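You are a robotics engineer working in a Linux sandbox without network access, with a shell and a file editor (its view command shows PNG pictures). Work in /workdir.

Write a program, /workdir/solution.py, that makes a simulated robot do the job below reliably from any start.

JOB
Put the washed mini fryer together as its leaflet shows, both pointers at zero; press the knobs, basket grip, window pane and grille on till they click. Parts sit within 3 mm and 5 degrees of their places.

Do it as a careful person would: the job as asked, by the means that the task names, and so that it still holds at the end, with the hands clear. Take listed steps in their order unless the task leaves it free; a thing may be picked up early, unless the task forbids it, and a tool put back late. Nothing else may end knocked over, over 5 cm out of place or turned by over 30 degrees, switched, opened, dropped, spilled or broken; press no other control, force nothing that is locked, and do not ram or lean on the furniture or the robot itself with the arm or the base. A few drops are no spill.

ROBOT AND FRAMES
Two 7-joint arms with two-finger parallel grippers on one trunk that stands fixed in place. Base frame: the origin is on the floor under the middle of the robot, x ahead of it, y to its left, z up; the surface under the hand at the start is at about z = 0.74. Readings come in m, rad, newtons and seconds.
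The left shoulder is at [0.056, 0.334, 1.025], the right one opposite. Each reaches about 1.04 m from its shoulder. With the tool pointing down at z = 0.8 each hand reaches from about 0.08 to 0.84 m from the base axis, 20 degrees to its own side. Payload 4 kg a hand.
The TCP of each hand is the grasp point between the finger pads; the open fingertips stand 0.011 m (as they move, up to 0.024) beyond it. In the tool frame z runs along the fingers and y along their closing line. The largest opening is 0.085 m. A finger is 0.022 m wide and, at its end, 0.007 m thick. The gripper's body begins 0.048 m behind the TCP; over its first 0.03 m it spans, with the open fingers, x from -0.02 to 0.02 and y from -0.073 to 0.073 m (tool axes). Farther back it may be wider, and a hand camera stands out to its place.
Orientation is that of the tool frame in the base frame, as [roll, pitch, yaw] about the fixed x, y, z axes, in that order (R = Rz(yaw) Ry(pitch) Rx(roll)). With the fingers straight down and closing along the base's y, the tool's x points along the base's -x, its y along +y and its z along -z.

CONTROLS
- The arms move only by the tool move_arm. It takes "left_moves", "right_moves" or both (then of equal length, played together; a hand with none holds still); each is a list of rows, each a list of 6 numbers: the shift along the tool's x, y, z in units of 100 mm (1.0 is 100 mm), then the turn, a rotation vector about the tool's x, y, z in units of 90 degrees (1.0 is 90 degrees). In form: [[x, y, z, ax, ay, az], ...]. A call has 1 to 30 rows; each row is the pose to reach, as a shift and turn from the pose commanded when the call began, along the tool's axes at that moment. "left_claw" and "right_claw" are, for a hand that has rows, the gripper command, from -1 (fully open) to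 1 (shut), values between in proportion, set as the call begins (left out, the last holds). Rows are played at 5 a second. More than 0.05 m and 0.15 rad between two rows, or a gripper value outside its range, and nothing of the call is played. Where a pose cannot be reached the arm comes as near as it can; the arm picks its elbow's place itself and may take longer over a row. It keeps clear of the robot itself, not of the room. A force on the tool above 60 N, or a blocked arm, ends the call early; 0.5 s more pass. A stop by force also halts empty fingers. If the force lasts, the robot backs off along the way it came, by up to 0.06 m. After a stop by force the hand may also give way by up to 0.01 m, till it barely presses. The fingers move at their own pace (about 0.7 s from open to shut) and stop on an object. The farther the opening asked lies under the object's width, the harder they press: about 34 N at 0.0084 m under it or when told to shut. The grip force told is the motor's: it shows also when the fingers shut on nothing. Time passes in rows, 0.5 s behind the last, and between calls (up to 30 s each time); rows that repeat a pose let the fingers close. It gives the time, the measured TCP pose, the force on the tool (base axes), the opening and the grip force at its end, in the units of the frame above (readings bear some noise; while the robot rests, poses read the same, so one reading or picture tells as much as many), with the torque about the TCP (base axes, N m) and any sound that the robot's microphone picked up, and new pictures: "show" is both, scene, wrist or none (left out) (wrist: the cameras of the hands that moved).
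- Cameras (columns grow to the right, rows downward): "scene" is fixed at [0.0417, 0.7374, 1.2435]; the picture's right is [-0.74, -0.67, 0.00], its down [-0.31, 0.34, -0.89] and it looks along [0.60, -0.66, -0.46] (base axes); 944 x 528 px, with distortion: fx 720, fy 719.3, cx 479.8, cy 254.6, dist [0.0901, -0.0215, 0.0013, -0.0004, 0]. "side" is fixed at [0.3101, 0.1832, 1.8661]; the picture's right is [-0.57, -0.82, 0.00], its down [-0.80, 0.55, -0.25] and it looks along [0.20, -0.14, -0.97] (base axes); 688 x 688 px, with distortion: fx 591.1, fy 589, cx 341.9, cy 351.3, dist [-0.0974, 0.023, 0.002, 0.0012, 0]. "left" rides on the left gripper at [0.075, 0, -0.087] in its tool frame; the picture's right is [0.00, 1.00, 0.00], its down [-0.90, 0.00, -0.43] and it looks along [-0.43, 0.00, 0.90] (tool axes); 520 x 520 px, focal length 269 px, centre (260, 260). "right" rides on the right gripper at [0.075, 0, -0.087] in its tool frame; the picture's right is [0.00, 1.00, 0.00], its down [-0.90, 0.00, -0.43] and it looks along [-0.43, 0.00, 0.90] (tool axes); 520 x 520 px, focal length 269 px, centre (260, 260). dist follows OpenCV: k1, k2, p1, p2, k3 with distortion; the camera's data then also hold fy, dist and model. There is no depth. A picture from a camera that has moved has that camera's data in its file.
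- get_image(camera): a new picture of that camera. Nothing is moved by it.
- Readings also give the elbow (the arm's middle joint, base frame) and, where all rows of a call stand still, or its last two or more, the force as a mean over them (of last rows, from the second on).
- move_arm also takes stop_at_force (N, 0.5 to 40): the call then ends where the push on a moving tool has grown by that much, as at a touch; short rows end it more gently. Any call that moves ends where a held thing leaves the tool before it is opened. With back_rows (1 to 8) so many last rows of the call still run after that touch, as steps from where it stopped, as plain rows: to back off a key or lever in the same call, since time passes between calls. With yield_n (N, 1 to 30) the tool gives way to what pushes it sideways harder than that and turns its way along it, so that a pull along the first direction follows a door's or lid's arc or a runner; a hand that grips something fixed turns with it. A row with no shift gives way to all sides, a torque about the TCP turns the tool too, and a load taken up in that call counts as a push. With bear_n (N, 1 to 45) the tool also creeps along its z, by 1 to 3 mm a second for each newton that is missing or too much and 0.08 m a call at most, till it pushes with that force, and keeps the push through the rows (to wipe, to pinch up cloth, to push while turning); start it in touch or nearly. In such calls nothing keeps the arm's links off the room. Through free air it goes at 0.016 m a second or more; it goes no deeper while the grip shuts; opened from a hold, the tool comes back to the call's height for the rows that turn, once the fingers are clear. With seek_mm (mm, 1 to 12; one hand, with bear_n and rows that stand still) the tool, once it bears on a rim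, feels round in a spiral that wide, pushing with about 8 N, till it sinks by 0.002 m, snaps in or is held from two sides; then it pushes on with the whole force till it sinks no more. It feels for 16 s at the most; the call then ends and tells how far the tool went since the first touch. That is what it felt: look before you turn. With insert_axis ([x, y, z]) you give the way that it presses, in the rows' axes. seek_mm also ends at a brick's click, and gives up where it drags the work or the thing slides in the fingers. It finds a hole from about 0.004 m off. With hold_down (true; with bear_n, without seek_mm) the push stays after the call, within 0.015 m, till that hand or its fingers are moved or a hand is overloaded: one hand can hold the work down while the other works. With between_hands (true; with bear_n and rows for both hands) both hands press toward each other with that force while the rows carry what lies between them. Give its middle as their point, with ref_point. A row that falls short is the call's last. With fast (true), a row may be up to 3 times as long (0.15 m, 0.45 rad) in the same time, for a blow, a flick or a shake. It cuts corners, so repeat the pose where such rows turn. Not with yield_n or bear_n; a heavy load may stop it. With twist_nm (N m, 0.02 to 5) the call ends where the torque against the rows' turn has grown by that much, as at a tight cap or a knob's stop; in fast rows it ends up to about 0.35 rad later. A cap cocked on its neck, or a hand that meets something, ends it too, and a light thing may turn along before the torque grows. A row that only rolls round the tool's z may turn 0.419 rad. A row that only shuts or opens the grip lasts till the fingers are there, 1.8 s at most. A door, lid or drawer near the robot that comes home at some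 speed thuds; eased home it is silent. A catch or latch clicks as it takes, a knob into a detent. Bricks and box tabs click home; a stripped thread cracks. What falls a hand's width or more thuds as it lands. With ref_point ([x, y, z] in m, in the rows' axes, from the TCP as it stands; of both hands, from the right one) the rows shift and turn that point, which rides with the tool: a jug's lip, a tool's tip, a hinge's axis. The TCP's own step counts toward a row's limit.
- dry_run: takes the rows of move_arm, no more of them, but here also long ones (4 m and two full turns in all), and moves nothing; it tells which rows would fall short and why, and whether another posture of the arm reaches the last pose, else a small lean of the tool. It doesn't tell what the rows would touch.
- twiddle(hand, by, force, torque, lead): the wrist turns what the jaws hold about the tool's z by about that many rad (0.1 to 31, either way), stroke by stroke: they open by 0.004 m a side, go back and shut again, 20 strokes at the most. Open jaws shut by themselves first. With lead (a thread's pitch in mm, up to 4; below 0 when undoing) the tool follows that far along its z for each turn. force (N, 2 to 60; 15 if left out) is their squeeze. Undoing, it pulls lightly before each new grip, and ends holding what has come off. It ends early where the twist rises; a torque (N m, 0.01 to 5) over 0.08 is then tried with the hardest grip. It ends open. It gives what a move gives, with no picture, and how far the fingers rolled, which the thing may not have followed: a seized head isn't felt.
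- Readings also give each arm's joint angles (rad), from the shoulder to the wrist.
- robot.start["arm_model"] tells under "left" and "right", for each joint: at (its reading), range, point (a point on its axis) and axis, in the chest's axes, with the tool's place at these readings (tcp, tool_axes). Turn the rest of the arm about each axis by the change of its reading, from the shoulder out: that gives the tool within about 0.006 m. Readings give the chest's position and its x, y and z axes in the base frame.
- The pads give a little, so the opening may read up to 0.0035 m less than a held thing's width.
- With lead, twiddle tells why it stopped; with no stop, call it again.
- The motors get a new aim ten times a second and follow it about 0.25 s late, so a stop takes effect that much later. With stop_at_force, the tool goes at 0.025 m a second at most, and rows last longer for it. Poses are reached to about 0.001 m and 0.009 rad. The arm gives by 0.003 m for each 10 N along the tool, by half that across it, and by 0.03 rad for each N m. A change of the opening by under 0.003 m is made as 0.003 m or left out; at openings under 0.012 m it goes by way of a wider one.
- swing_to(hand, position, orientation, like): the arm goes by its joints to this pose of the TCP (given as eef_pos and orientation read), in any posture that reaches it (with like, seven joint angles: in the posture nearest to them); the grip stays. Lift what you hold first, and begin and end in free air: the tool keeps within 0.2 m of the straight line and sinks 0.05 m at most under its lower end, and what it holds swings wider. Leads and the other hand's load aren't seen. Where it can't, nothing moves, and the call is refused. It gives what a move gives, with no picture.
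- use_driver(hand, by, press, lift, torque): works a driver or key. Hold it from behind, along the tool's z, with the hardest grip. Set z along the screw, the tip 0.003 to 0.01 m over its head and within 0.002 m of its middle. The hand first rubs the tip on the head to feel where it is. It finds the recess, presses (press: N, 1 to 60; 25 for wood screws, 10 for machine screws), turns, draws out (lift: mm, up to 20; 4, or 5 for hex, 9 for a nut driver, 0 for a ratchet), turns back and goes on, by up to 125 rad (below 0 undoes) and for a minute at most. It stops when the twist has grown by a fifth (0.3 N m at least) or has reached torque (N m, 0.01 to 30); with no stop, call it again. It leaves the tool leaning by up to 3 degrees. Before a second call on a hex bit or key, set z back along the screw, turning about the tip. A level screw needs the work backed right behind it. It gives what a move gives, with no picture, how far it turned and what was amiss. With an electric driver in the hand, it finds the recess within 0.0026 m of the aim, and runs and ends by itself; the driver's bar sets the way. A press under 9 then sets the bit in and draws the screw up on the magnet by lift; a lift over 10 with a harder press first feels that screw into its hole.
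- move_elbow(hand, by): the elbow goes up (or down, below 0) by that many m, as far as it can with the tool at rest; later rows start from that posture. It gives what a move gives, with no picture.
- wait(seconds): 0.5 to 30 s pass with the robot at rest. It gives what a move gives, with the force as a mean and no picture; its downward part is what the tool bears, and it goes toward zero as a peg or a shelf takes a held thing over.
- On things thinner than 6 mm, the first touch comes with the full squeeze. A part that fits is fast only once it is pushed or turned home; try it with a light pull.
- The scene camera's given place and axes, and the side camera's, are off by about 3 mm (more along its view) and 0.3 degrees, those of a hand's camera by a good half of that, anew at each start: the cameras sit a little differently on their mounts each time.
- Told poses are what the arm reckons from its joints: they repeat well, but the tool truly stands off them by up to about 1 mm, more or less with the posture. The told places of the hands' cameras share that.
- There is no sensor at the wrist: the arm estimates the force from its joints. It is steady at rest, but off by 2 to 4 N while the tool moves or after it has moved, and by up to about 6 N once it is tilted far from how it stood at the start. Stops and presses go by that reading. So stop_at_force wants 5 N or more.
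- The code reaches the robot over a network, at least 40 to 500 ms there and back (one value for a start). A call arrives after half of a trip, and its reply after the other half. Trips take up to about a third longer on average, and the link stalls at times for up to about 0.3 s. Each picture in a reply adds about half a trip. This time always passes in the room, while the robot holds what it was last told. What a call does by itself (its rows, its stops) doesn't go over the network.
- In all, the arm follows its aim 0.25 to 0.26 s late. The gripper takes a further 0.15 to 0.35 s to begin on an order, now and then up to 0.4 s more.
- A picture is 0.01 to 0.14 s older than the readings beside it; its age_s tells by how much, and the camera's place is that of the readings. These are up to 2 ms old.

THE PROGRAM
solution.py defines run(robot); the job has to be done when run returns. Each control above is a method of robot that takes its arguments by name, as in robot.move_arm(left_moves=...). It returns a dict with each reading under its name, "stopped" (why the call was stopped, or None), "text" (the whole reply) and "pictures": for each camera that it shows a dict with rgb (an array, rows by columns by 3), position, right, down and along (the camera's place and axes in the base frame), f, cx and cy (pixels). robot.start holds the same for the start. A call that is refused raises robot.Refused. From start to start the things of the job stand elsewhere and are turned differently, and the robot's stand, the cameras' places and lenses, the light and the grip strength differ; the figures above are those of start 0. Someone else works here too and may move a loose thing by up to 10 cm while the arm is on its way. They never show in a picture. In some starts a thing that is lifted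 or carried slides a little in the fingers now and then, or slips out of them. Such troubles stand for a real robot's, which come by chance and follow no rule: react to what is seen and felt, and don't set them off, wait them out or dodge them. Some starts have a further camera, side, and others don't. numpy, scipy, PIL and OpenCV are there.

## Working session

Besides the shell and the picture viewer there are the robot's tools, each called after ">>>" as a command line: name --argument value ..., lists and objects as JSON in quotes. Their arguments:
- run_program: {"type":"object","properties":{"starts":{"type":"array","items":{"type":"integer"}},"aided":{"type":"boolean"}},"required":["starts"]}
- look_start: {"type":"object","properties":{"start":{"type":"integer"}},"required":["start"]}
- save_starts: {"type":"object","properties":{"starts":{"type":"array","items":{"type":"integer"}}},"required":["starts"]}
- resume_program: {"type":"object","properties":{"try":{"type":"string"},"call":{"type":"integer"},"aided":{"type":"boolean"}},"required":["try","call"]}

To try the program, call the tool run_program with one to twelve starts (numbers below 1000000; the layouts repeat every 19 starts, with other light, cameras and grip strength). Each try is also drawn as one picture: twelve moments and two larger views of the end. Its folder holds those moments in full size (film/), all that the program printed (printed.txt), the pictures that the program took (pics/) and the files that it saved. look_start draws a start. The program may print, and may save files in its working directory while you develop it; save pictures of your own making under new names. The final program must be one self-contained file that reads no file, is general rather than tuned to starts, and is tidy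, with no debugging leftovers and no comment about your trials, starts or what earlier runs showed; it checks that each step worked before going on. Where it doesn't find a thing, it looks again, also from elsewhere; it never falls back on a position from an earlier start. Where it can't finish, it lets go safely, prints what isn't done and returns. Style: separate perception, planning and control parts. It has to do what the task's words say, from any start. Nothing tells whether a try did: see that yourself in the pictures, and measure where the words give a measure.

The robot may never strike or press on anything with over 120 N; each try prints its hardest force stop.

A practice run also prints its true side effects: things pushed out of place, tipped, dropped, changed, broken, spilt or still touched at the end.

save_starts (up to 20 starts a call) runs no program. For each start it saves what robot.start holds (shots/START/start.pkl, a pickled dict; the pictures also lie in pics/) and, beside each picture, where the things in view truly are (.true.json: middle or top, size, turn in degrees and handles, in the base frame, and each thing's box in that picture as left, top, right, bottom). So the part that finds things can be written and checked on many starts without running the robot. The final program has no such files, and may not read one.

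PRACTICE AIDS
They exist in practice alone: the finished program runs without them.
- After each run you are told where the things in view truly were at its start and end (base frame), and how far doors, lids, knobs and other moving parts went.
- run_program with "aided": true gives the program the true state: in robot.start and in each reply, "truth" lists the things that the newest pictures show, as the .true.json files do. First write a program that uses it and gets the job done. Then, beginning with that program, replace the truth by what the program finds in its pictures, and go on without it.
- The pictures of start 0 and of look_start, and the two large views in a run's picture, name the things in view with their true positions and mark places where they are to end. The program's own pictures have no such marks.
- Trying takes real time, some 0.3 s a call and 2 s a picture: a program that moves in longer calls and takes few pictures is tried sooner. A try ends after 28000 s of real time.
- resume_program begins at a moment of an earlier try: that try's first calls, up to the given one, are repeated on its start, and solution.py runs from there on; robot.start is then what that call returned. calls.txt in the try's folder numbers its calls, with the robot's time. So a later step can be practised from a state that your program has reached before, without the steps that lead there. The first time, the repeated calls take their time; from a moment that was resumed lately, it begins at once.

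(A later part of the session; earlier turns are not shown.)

```bash
cd /workdir; sed -n 150,461p runs/033_start209/calls.txt | awk '{printf "%s:%s:%s  ", $1,$2,$4; if (NR%8==0) print ""}'; echo; ls runs/033_start209/pics | grep png | tr '\n' ' '
```

```text
150:295.5:move_arm  151:295.5:get_image  152:297.4:move_arm  153:299.1:move_arm  154:300.5:move_arm  155:301.6:move_arm  156:306.1:move_arm  157:306.2:get_image  
158:308.4:move_arm  159:313.5:move_arm  160:314.6:move_arm  161:316.0:move_arm  162:319.6:move_arm  163:322.5:move_arm  164:322.5:get_image  165:326.2:move_arm  
166:328.8:move_arm  167:328.9:get_image  168:331.6:move_arm  169:334.3:move_arm  170:334.3:get_image  171:336.0:move_arm  172:336.1:get_image  173:338.2:move_arm  
174:340.8:move_arm  175:340.9:get_image  176:345.0:move_arm  177:345.0:get_image  178:346.8:move_arm  179:348.8:move_arm  180:350.1:move_arm  181:351.3:move_arm  
182:352.8:move_arm  183:354.4:wait  184:355.7:move_arm  185:359.2:move_arm  186:362.0:move_arm  187:362.1:get_image  188:365.4:move_arm  189:367.6:move_arm  
190:367.6:get_image  191:370.1:move_arm  192:370.1:get_image  193:374.5:move_arm  194:374.6:get_image  195:377.0:move_arm  196:377.0:get_image  197:385.7:move_arm  
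198:385.8:get_image  199:387.7:move_arm  200:389.6:move_arm  201:391.3:move_arm  202:392.4:move_arm  203:395.8:move_arm  204:397.5:wait  205:398.8:move_arm  
206:401.9:move_arm  207:404.7:move_arm  208:404.8:get_image  209:408.4:move_arm  210:410.7:move_arm  211:410.7:get_image  212:413.0:move_arm  213:413.0:get_image  
214:417.7:move_arm  215:417.8:get_image  216:420.2:move_arm  217:420.2:get_image  218:430.8:move_arm  219:430.9:get_image  220:432.6:move_arm  221:434.6:move_arm  
222:436.4:move_arm  223:437.6:move_arm  224:444.3:move_arm  225:445.1:move_arm  226:445.1:get_image  227:447.5:move_arm  228:449.5:move_arm  229:451.0:move_arm  
230:452.6:move_arm  231:454.2:move_arm  232:455.5:move_arm  233:461.6:move_arm  234:464.5:move_arm  235:464.6:get_image  236:468.2:move_arm  237:470.9:move_arm  
238:470.9:get_image  239:473.7:move_arm  240:476.6:move_arm  241:476.6:get_image  242:478.3:move_arm  243:478.3:get_image  244:481.2:move_arm  245:481.3:get_image  
246:483.5:move_arm  247:485.3:move_arm  248:487.1:move_arm  249:487.9:move_elbow  250:489.7:move_arm  251:490.5:move_elbow  252:491.7:move_arm  253:492.5:move_elbow  
254:492.6:get_image  255:494.4:move_arm  256:496.5:move_arm  257:497.7:move_arm  258:498.8:move_arm  259:503.5:move_arm  260:503.6:get_image  261:505.4:move_arm  
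262:508.1:move_arm  263:509.7:move_arm  264:511.1:move_arm  265:514.5:move_arm  266:514.6:get_image  267:518.1:move_arm  268:520.7:move_arm  269:520.8:get_image  
270:523.5:move_arm  271:526.1:move_arm  272:526.2:get_image  273:528.0:move_arm  274:528.1:get_image  275:531.4:move_arm  276:531.5:get_image  277:533.9:move_arm  
278:535.7:move_arm  279:537.5:move_arm  280:538.3:move_elbow  281:540.1:move_arm  282:541.4:move_elbow  283:543.1:move_arm  284:543.2:get_image  285:544.9:move_arm  
286:546.4:move_arm  287:548.3:move_arm  288:549.5:move_arm  289:554.1:move_arm  290:554.2:get_image  291:556.7:move_arm  292:558.2:move_arm  293:559.7:move_arm  
294:561.3:move_arm  295:562.9:move_arm  296:564.3:move_arm  297:567.7:move_arm  298:567.8:get_image  299:571.6:move_arm  300:574.5:move_arm  301:574.5:get_image  
302:577.5:move_arm  303:580.4:move_arm  304:580.5:get_image  305:582.3:move_arm  306:582.4:get_image  307:585.1:move_arm  308:588.6:move_arm  309:588.7:get_image  
310:592.1:move_arm  311:592.2:get_image  312:594.0:move_arm  313:595.5:move_arm  314:597.2:move_arm  315:598.3:move_arm  316:602.4:move_arm  317:602.5:get_image  
318:604.7:move_arm  319:606.7:move_arm  320:608.3:move_arm  321:609.7:move_arm  322:613.6:move_arm  323:616.7:move_arm  324:616.7:get_image  325:620.4:move_arm  
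326:623.3:move_arm  327:623.3:get_image  328:626.2:move_arm  329:629.2:move_arm  330:629.2:get_image  331:630.9:move_arm  332:631.0:get_image  333:633.6:move_arm  
334:637.2:move_arm  335:637.2:get_image  336:639.6:move_arm  337:639.7:get_image  338:641.4:move_arm  339:643.1:move_arm  340:644.8:move_arm  341:645.9:move_arm  
342:648.0:move_arm  343:649.5:wait  344:650.9:move_arm  345:654.1:move_arm  346:657.0:move_arm  347:657.0:get_image  348:660.5:move_arm  349:662.6:move_arm  
350:662.7:get_image  351:664.9:move_arm  352:665.0:get_image  353:669.8:move_arm  354:669.9:get_image  355:672.3:move_arm  356:672.4:get_image  357:679.8:move_arm  
358:679.9:get_image  359:681.4:move_arm  360:682.9:move_arm  361:684.8:move_arm  362:685.7:move_arm  363:687.2:wait  364:688.4:move_arm  365:692.3:move_arm  
366:695.1:move_arm  367:695.2:get_image  368:698.6:move_arm  369:701.0:move_arm  370:701.0:get_image  371:703.3:move_arm  372:703.3:get_image  373:707.9:move_arm  
374:707.9:get_image  375:710.5:move_arm  376:710.5:get_image  377:718.4:move_arm  378:718.5:get_image  379:720.2:move_arm  380:721.8:move_arm  381:723.7:move_arm  
382:725.5:move_arm  383:726.9:move_arm  384:728.2:move_arm  385:732.1:move_arm  386:735.0:move_arm  387:735.0:get_image  388:738.4:move_arm  389:740.8:move_arm  
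390:740.9:get_image  391:743.1:move_arm  392:743.2:get_image  393:747.5:move_arm  394:747.5:get_image  395:750.1:move_arm  396:750.1:get_image  397:756.2:move_arm  
398:756.3:get_image  399:758.7:move_arm  400:760.2:move_arm  401:762.1:move_arm  402:763.3:move_arm  403:768.0:move_arm  404:768.0:get_image  405:770.8:move_arm  
406:772.8:move_arm  407:773.9:move_arm  408:775.3:move_arm  409:779.1:move_arm  410:782.1:move_arm  411:782.2:get_image  412:786.8:move_arm  413:789.7:move_arm  
414:789.8:get_image  415:792.7:move_arm  416:795.7:move_arm  417:795.7:get_image  418:797.4:move_arm  419:797.5:get_image  420:801.1:move_arm  421:801.2:get_image  
422:805.2:move_arm  423:806.8:move_arm  424:809.1:move_arm  425:812.1:move_arm  426:813.5:move_arm  427:815.2:move_arm  428:816.8:move_arm  429:816.9:get_image  
430:819.7:move_arm  431:821.5:move_arm  432:822.6:move_arm  433:822.7:get_image  434:825.2:move_arm  435:827.0:move_arm  436:828.8:move_arm  437:828.8:get_image  
438:830.9:move_arm  439:832.5:move_arm  440:834.3:move_arm  441:835.5:move_arm  442:840.2:move_arm  443:840.2:get_image  444:842.8:move_arm  445:844.8:move_arm  
446:846.0:move_arm  447:847.5:move_arm  448:849.1:move_arm  449:850.2:move_arm  450:851.6:move_arm  451:855.3:move_arm  452:855.4:get_image  453:858.7:move_arm  
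454:858.8:get_image  455:861.9:move_arm  456:862.0:get_image  457:865.0:move_arm  458:865.0:get_image  459:869.0:move_arm  460:869.1:get_image  461:873.0:move_arm  

000_left.png 000_right.png 000_scene.png 000_side.png 006_left.png 008_right.png 011_left.png 013_left.png 017_right.png 019_right.png 021_right.png 024_right.png 027_right.png 031_left.png 035_right.png 037_right.png 041_left.png 046_left.png 047_right.png 055_left.png 065_right.png 069_left.png 072_right.png 075_right.png 077_right.png 087_right.png 095_right.png 102_right.png 106_left.png 109_right.png 111_right.png 115_left.png 117_left.png 124_left.png 134_right.png 138_left.png 141_right.png 143_right.png 147_left.png 149_left.png 156_left.png 166_right.png 169_left.png 173_right.png 175_right.png 178_left.png 180_left.png 187_left.png 195_right.png 198_left.png 201_right.png 203_right.png 207_left.png 209_left.png 220_right.png 223_left.png 225_left.png 227_left.png 229_left.png 232_left.png 242_right.png 246_left.png 248_left.png 250_left.png 252_left.png 255_left.png 262_left.png 272_right.png 275_left.png 278_right.png 281_right.png 283_right.png 292_right.png 299_right.png 305_right.png 308_left.png 311_right.png 313_right.png 316_right.png 324_right.png 330_right.png 339_right.png 342_left.png 345_right.png 347_right.png 350_left.png 353_left.png 359_left.png 366_right.png 369_left.png 373_right.png 375_right.png 378_left.png 380_left.png 391_right.png 394_left.png 396_left.png 398_left.png 400_left.png 402_left.png 412_right.png 415_left.png 417_left.png 419_left.png 421_left.png 423_left.png 433_right.png 436_left.png 438_left.png 440_left.png 442_left.png 444_left.png 450_left.png 458_right.png 461_left.png 464_right.png 466_right.png 468_right.png 477_right.png 481_right.png 485_right.png 491_right.png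 501_right.png 503_right.png 505_right.png 507_right.png 509_right.png 
```

```bash
cd /workdir; cat > dev/mm.py <<'E'
import sys,cv2,numpy as np
run=sys.argv[1]; out=sys.argv[2]; names=sys.argv[3:]
ims=[]
for n in names:
    im=cv2.resize(cv2.imread(f'/workdir/runs/{run}/pics/{n}.png'),(380,380)); cv2.putText(im,n,(4,18),0,.6,(0,255,255),2); ims.append(im)
while len(ims)%4: ims.append(ims[0]*0)
cv2.imwrite(out,np.vstack([np.hstack(ims[i:i+4]) for i in range(0,len(ims),4)]))
E
python dev/mm.py 033_start209 v/p209.png 350_left 353_left 359_left 369_left 378_left 380_left 394_left 396_left 398_left 400_left 402_left 415_left 423_left 436_left 444_left 450_left
python dev/mm.py 033_start209 v/g209.png 198_left 207_left 209_left 223_left 229_left 232_left 246_left 252_left 255_left 262_left 272_right 275_left
for s in 210 211; do echo $s; ls runs/033_start$s/pics | grep png | tail -42 | tr '\n' ' '; echo; done
```

```text
210
271_right.png 279_right.png 286_right.png 295_right.png 299_left.png 302_right.png 304_right.png 307_left.png 309_left.png 316_left.png 323_right.png 326_left.png 329_right.png 332_right.png 335_left.png 337_left.png 347_right.png 351_left.png 353_left.png 355_left.png 357_left.png 359_left.png 365_left.png 374_right.png 377_left.png 380_right.png 382_right.png 384_right.png 391_right.png 395_right.png 397_right.png 401_right.png 405_right.png 410_right.png 420_right.png 430_right.png 436_right.png 444_right.png 446_right.png 448_right.png 451_right.png 453_right.png 
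211
262_left.png 266_right.png 268_right.png 270_right.png 276_right.png 283_right.png 292_right.png 295_left.png 299_right.png 301_right.png 304_left.png 306_left.png 318_left.png 320_left.png 326_left.png 334_right.png 337_left.png 340_right.png 342_right.png 345_left.png 347_left.png 359_left.png 361_left.png 372_right.png 375_left.png 378_right.png 380_right.png 383_left.png 386_left.png 392_left.png 399_right.png 402_left.png 406_right.png 408_right.png 410_right.png 414_right.png 421_right.png 430_right.png 432_right.png 434_right.png 436_right.png 438_right.png 
```

View /workdir/v/p209.png

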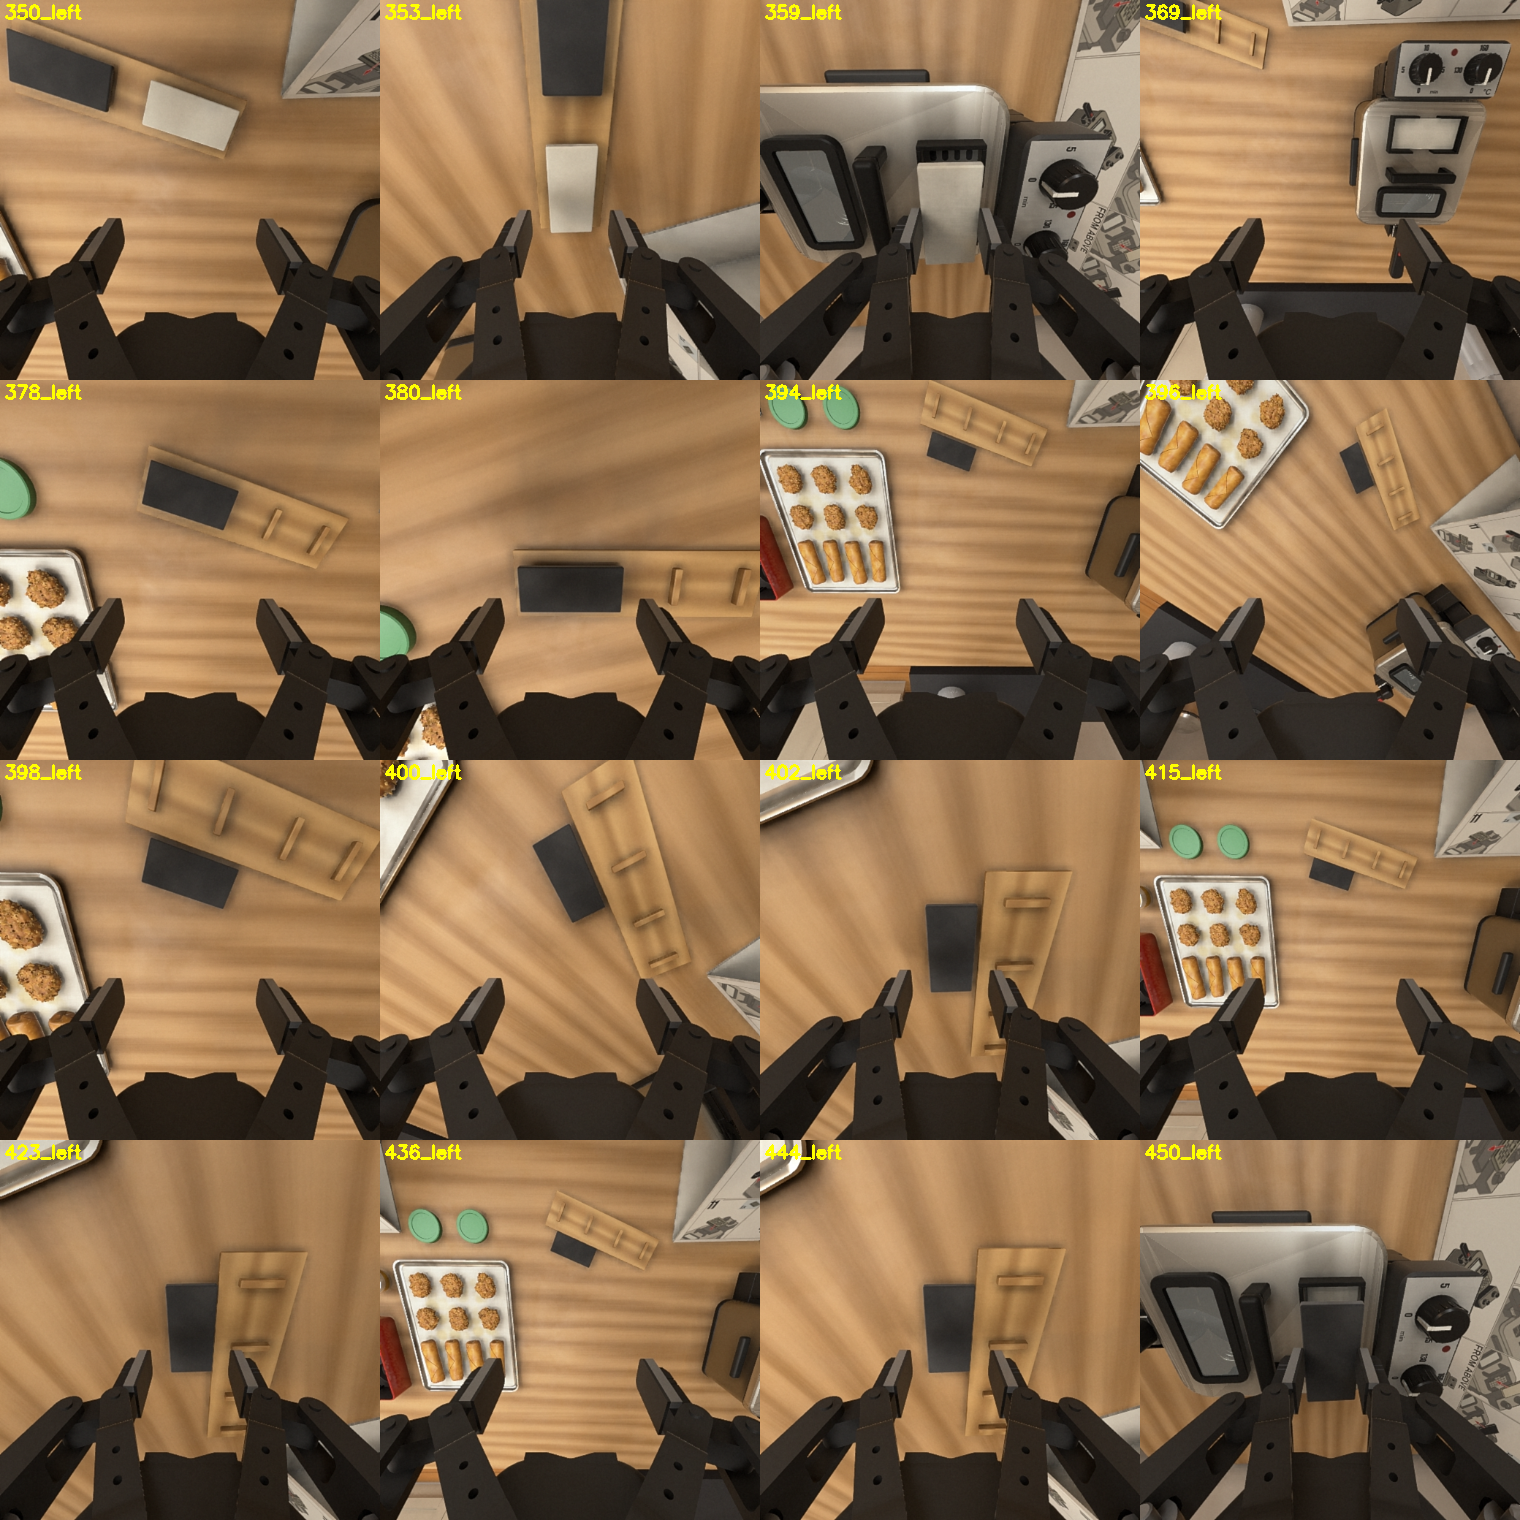

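```bash
cd /workdir; python dev/mm.py 033_start210 v/a.png 335_left 337_left 351_left 365_left; python dev/mm.py 033_start211 v/b.png 345_left 347_left 359_left 361_left  375_left 383_left 386_left 392_left;  python dev/mm.py 033_start211 v/c.png 304_left 306_left 318_left 320_left; python - <<'E'
import cv2,numpy as np
im=np.vstack([cv2.imread(f'/workdir/v/{n}.png') for n in ('a','c','b')]); cv2.imwrite('/workdir/v/p210.png',im)
E
```

```text
(no output)
```

View /workdir/v/g209.png

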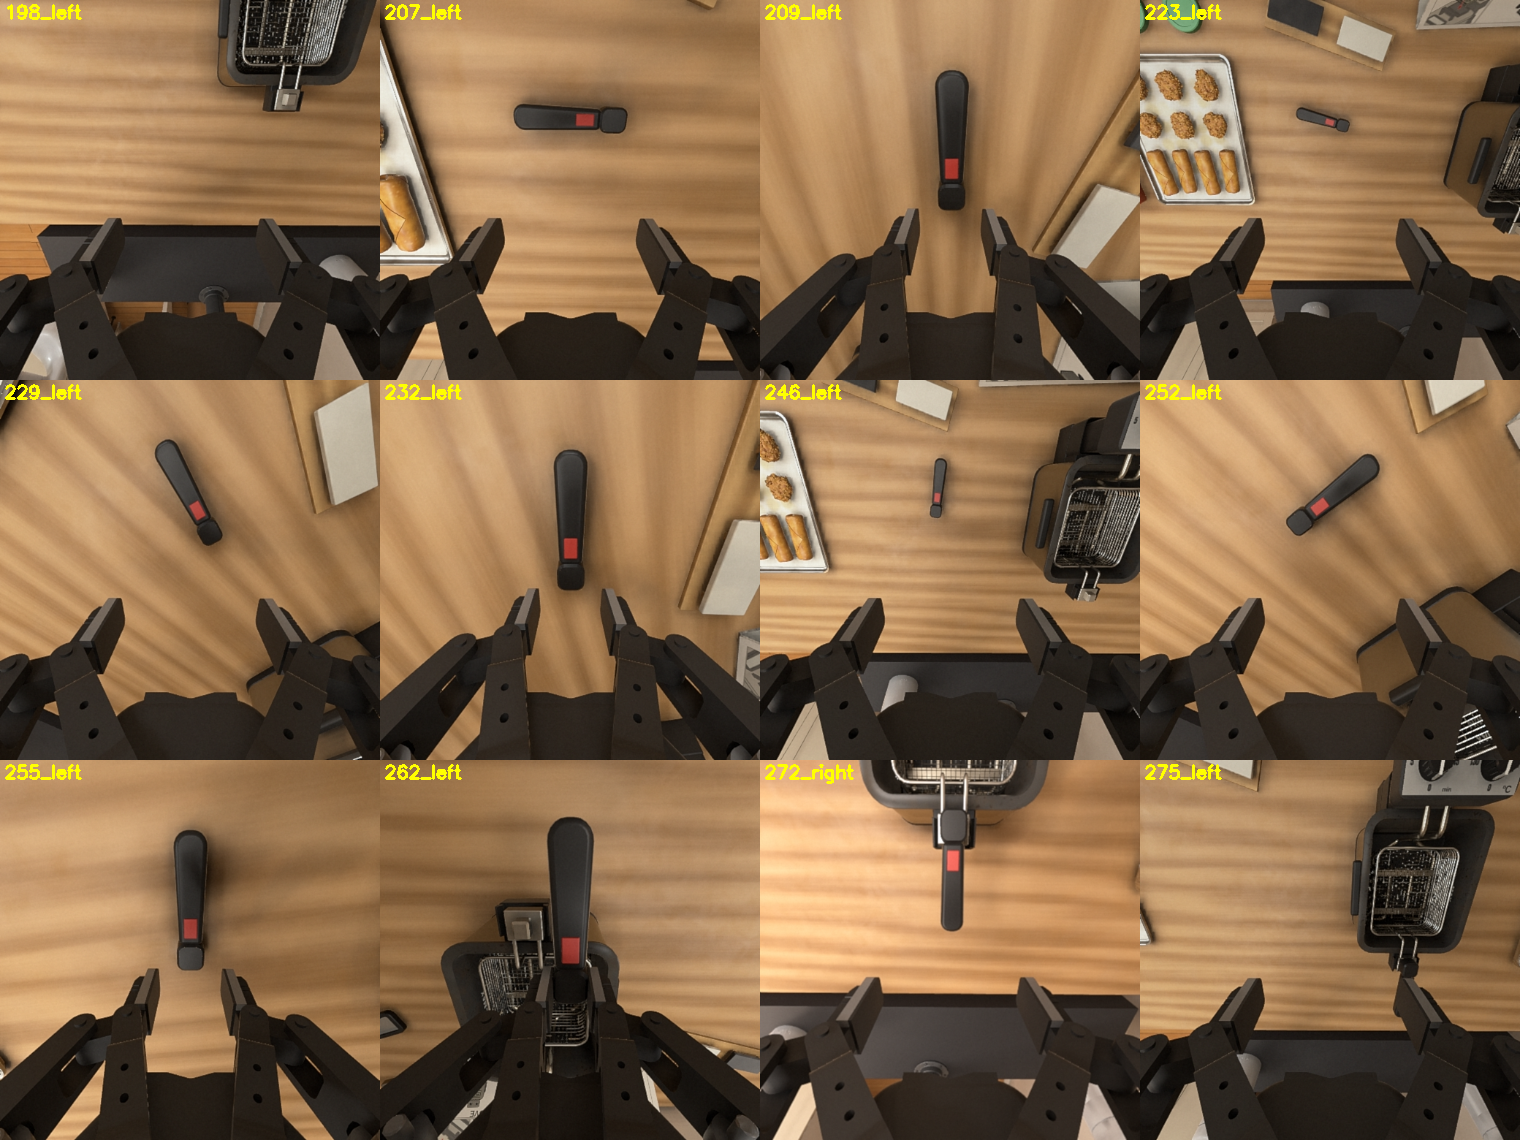

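View /workdir/v/p210.png

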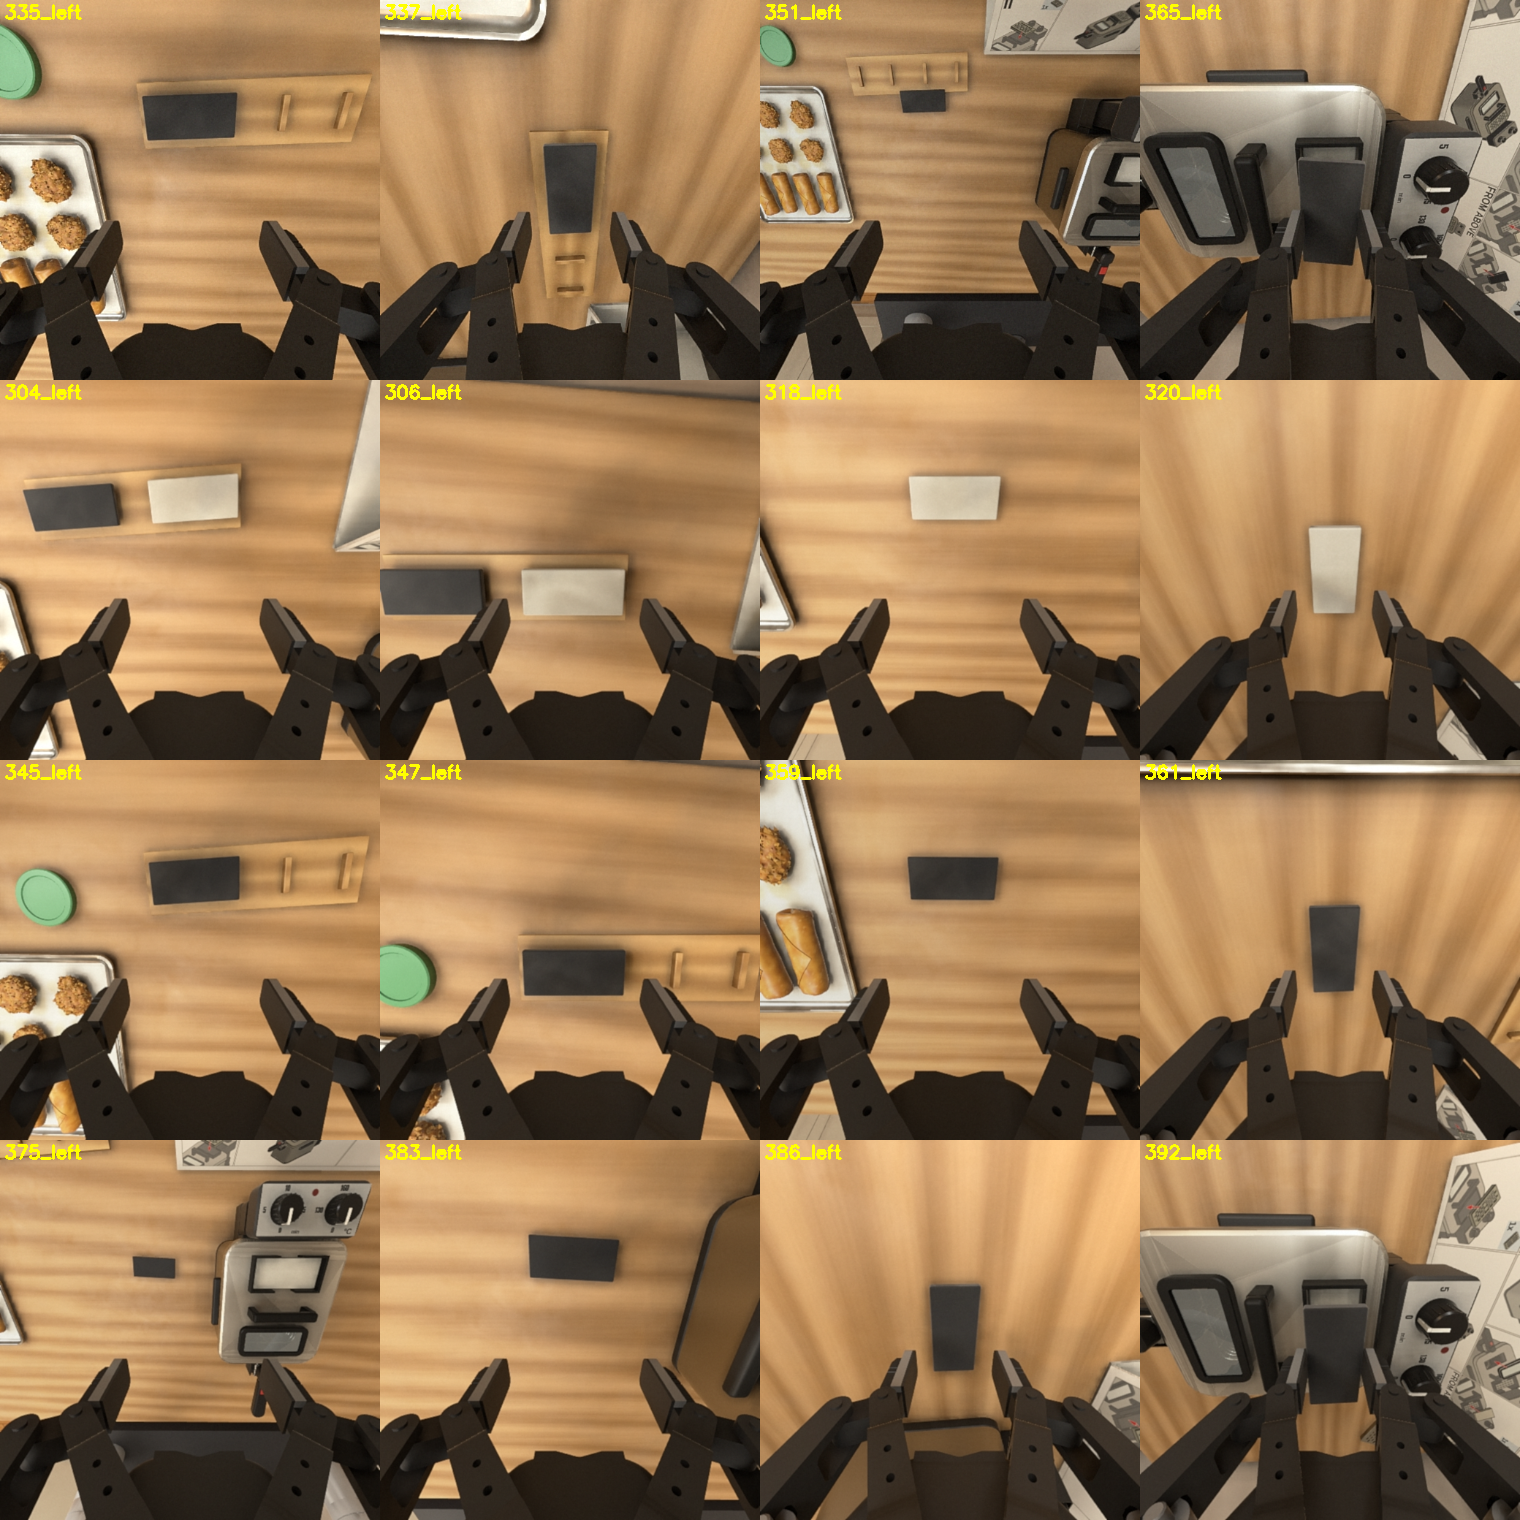

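```bash
cd /workdir; cmp solution.py final_v11.py && for d in runs/032_start* runs/033_start*; do cmp solution.py $d/solution.py || echo DIFF $d; done; echo compared; python -m py_compile solution.py && echo compiles; grep -nE "^(import|from) " solution.py; echo ---; grep -niE "truth|open\(|imread|imwrite|pickle|json|debug|todo|trial|start [0-9]|earlier run" solution.py; echo ---; grep -n "print(" solution.py; echo ---; cat runs/032_start*/printed.txt runs/033_start*/printed.txt | grep -c "not in the fingers"; grep -l "not in the fingers" runs/032_start*/printed.txt runs/033_start*/printed.txt | wc -l; grep -l "has moved" runs/032_start*/printed.txt runs/033_start*/printed.txt | wc -l
```

```text
compared
compiles
8:from dataclasses import dataclass, replace
9:from itertools import islice, product
11:import cv2
12:import numpy as np
13:from scipy import ndimage
14:from scipy.spatial.transform import Rotation
---
---
2143:                print(setback)
2204:                print(f'{setback}; trying again')
2217:        print('Not done: ' + ', '.join(step[0] for step in steps) if steps else 'The fryer is put together.')
---
12
7
4
```

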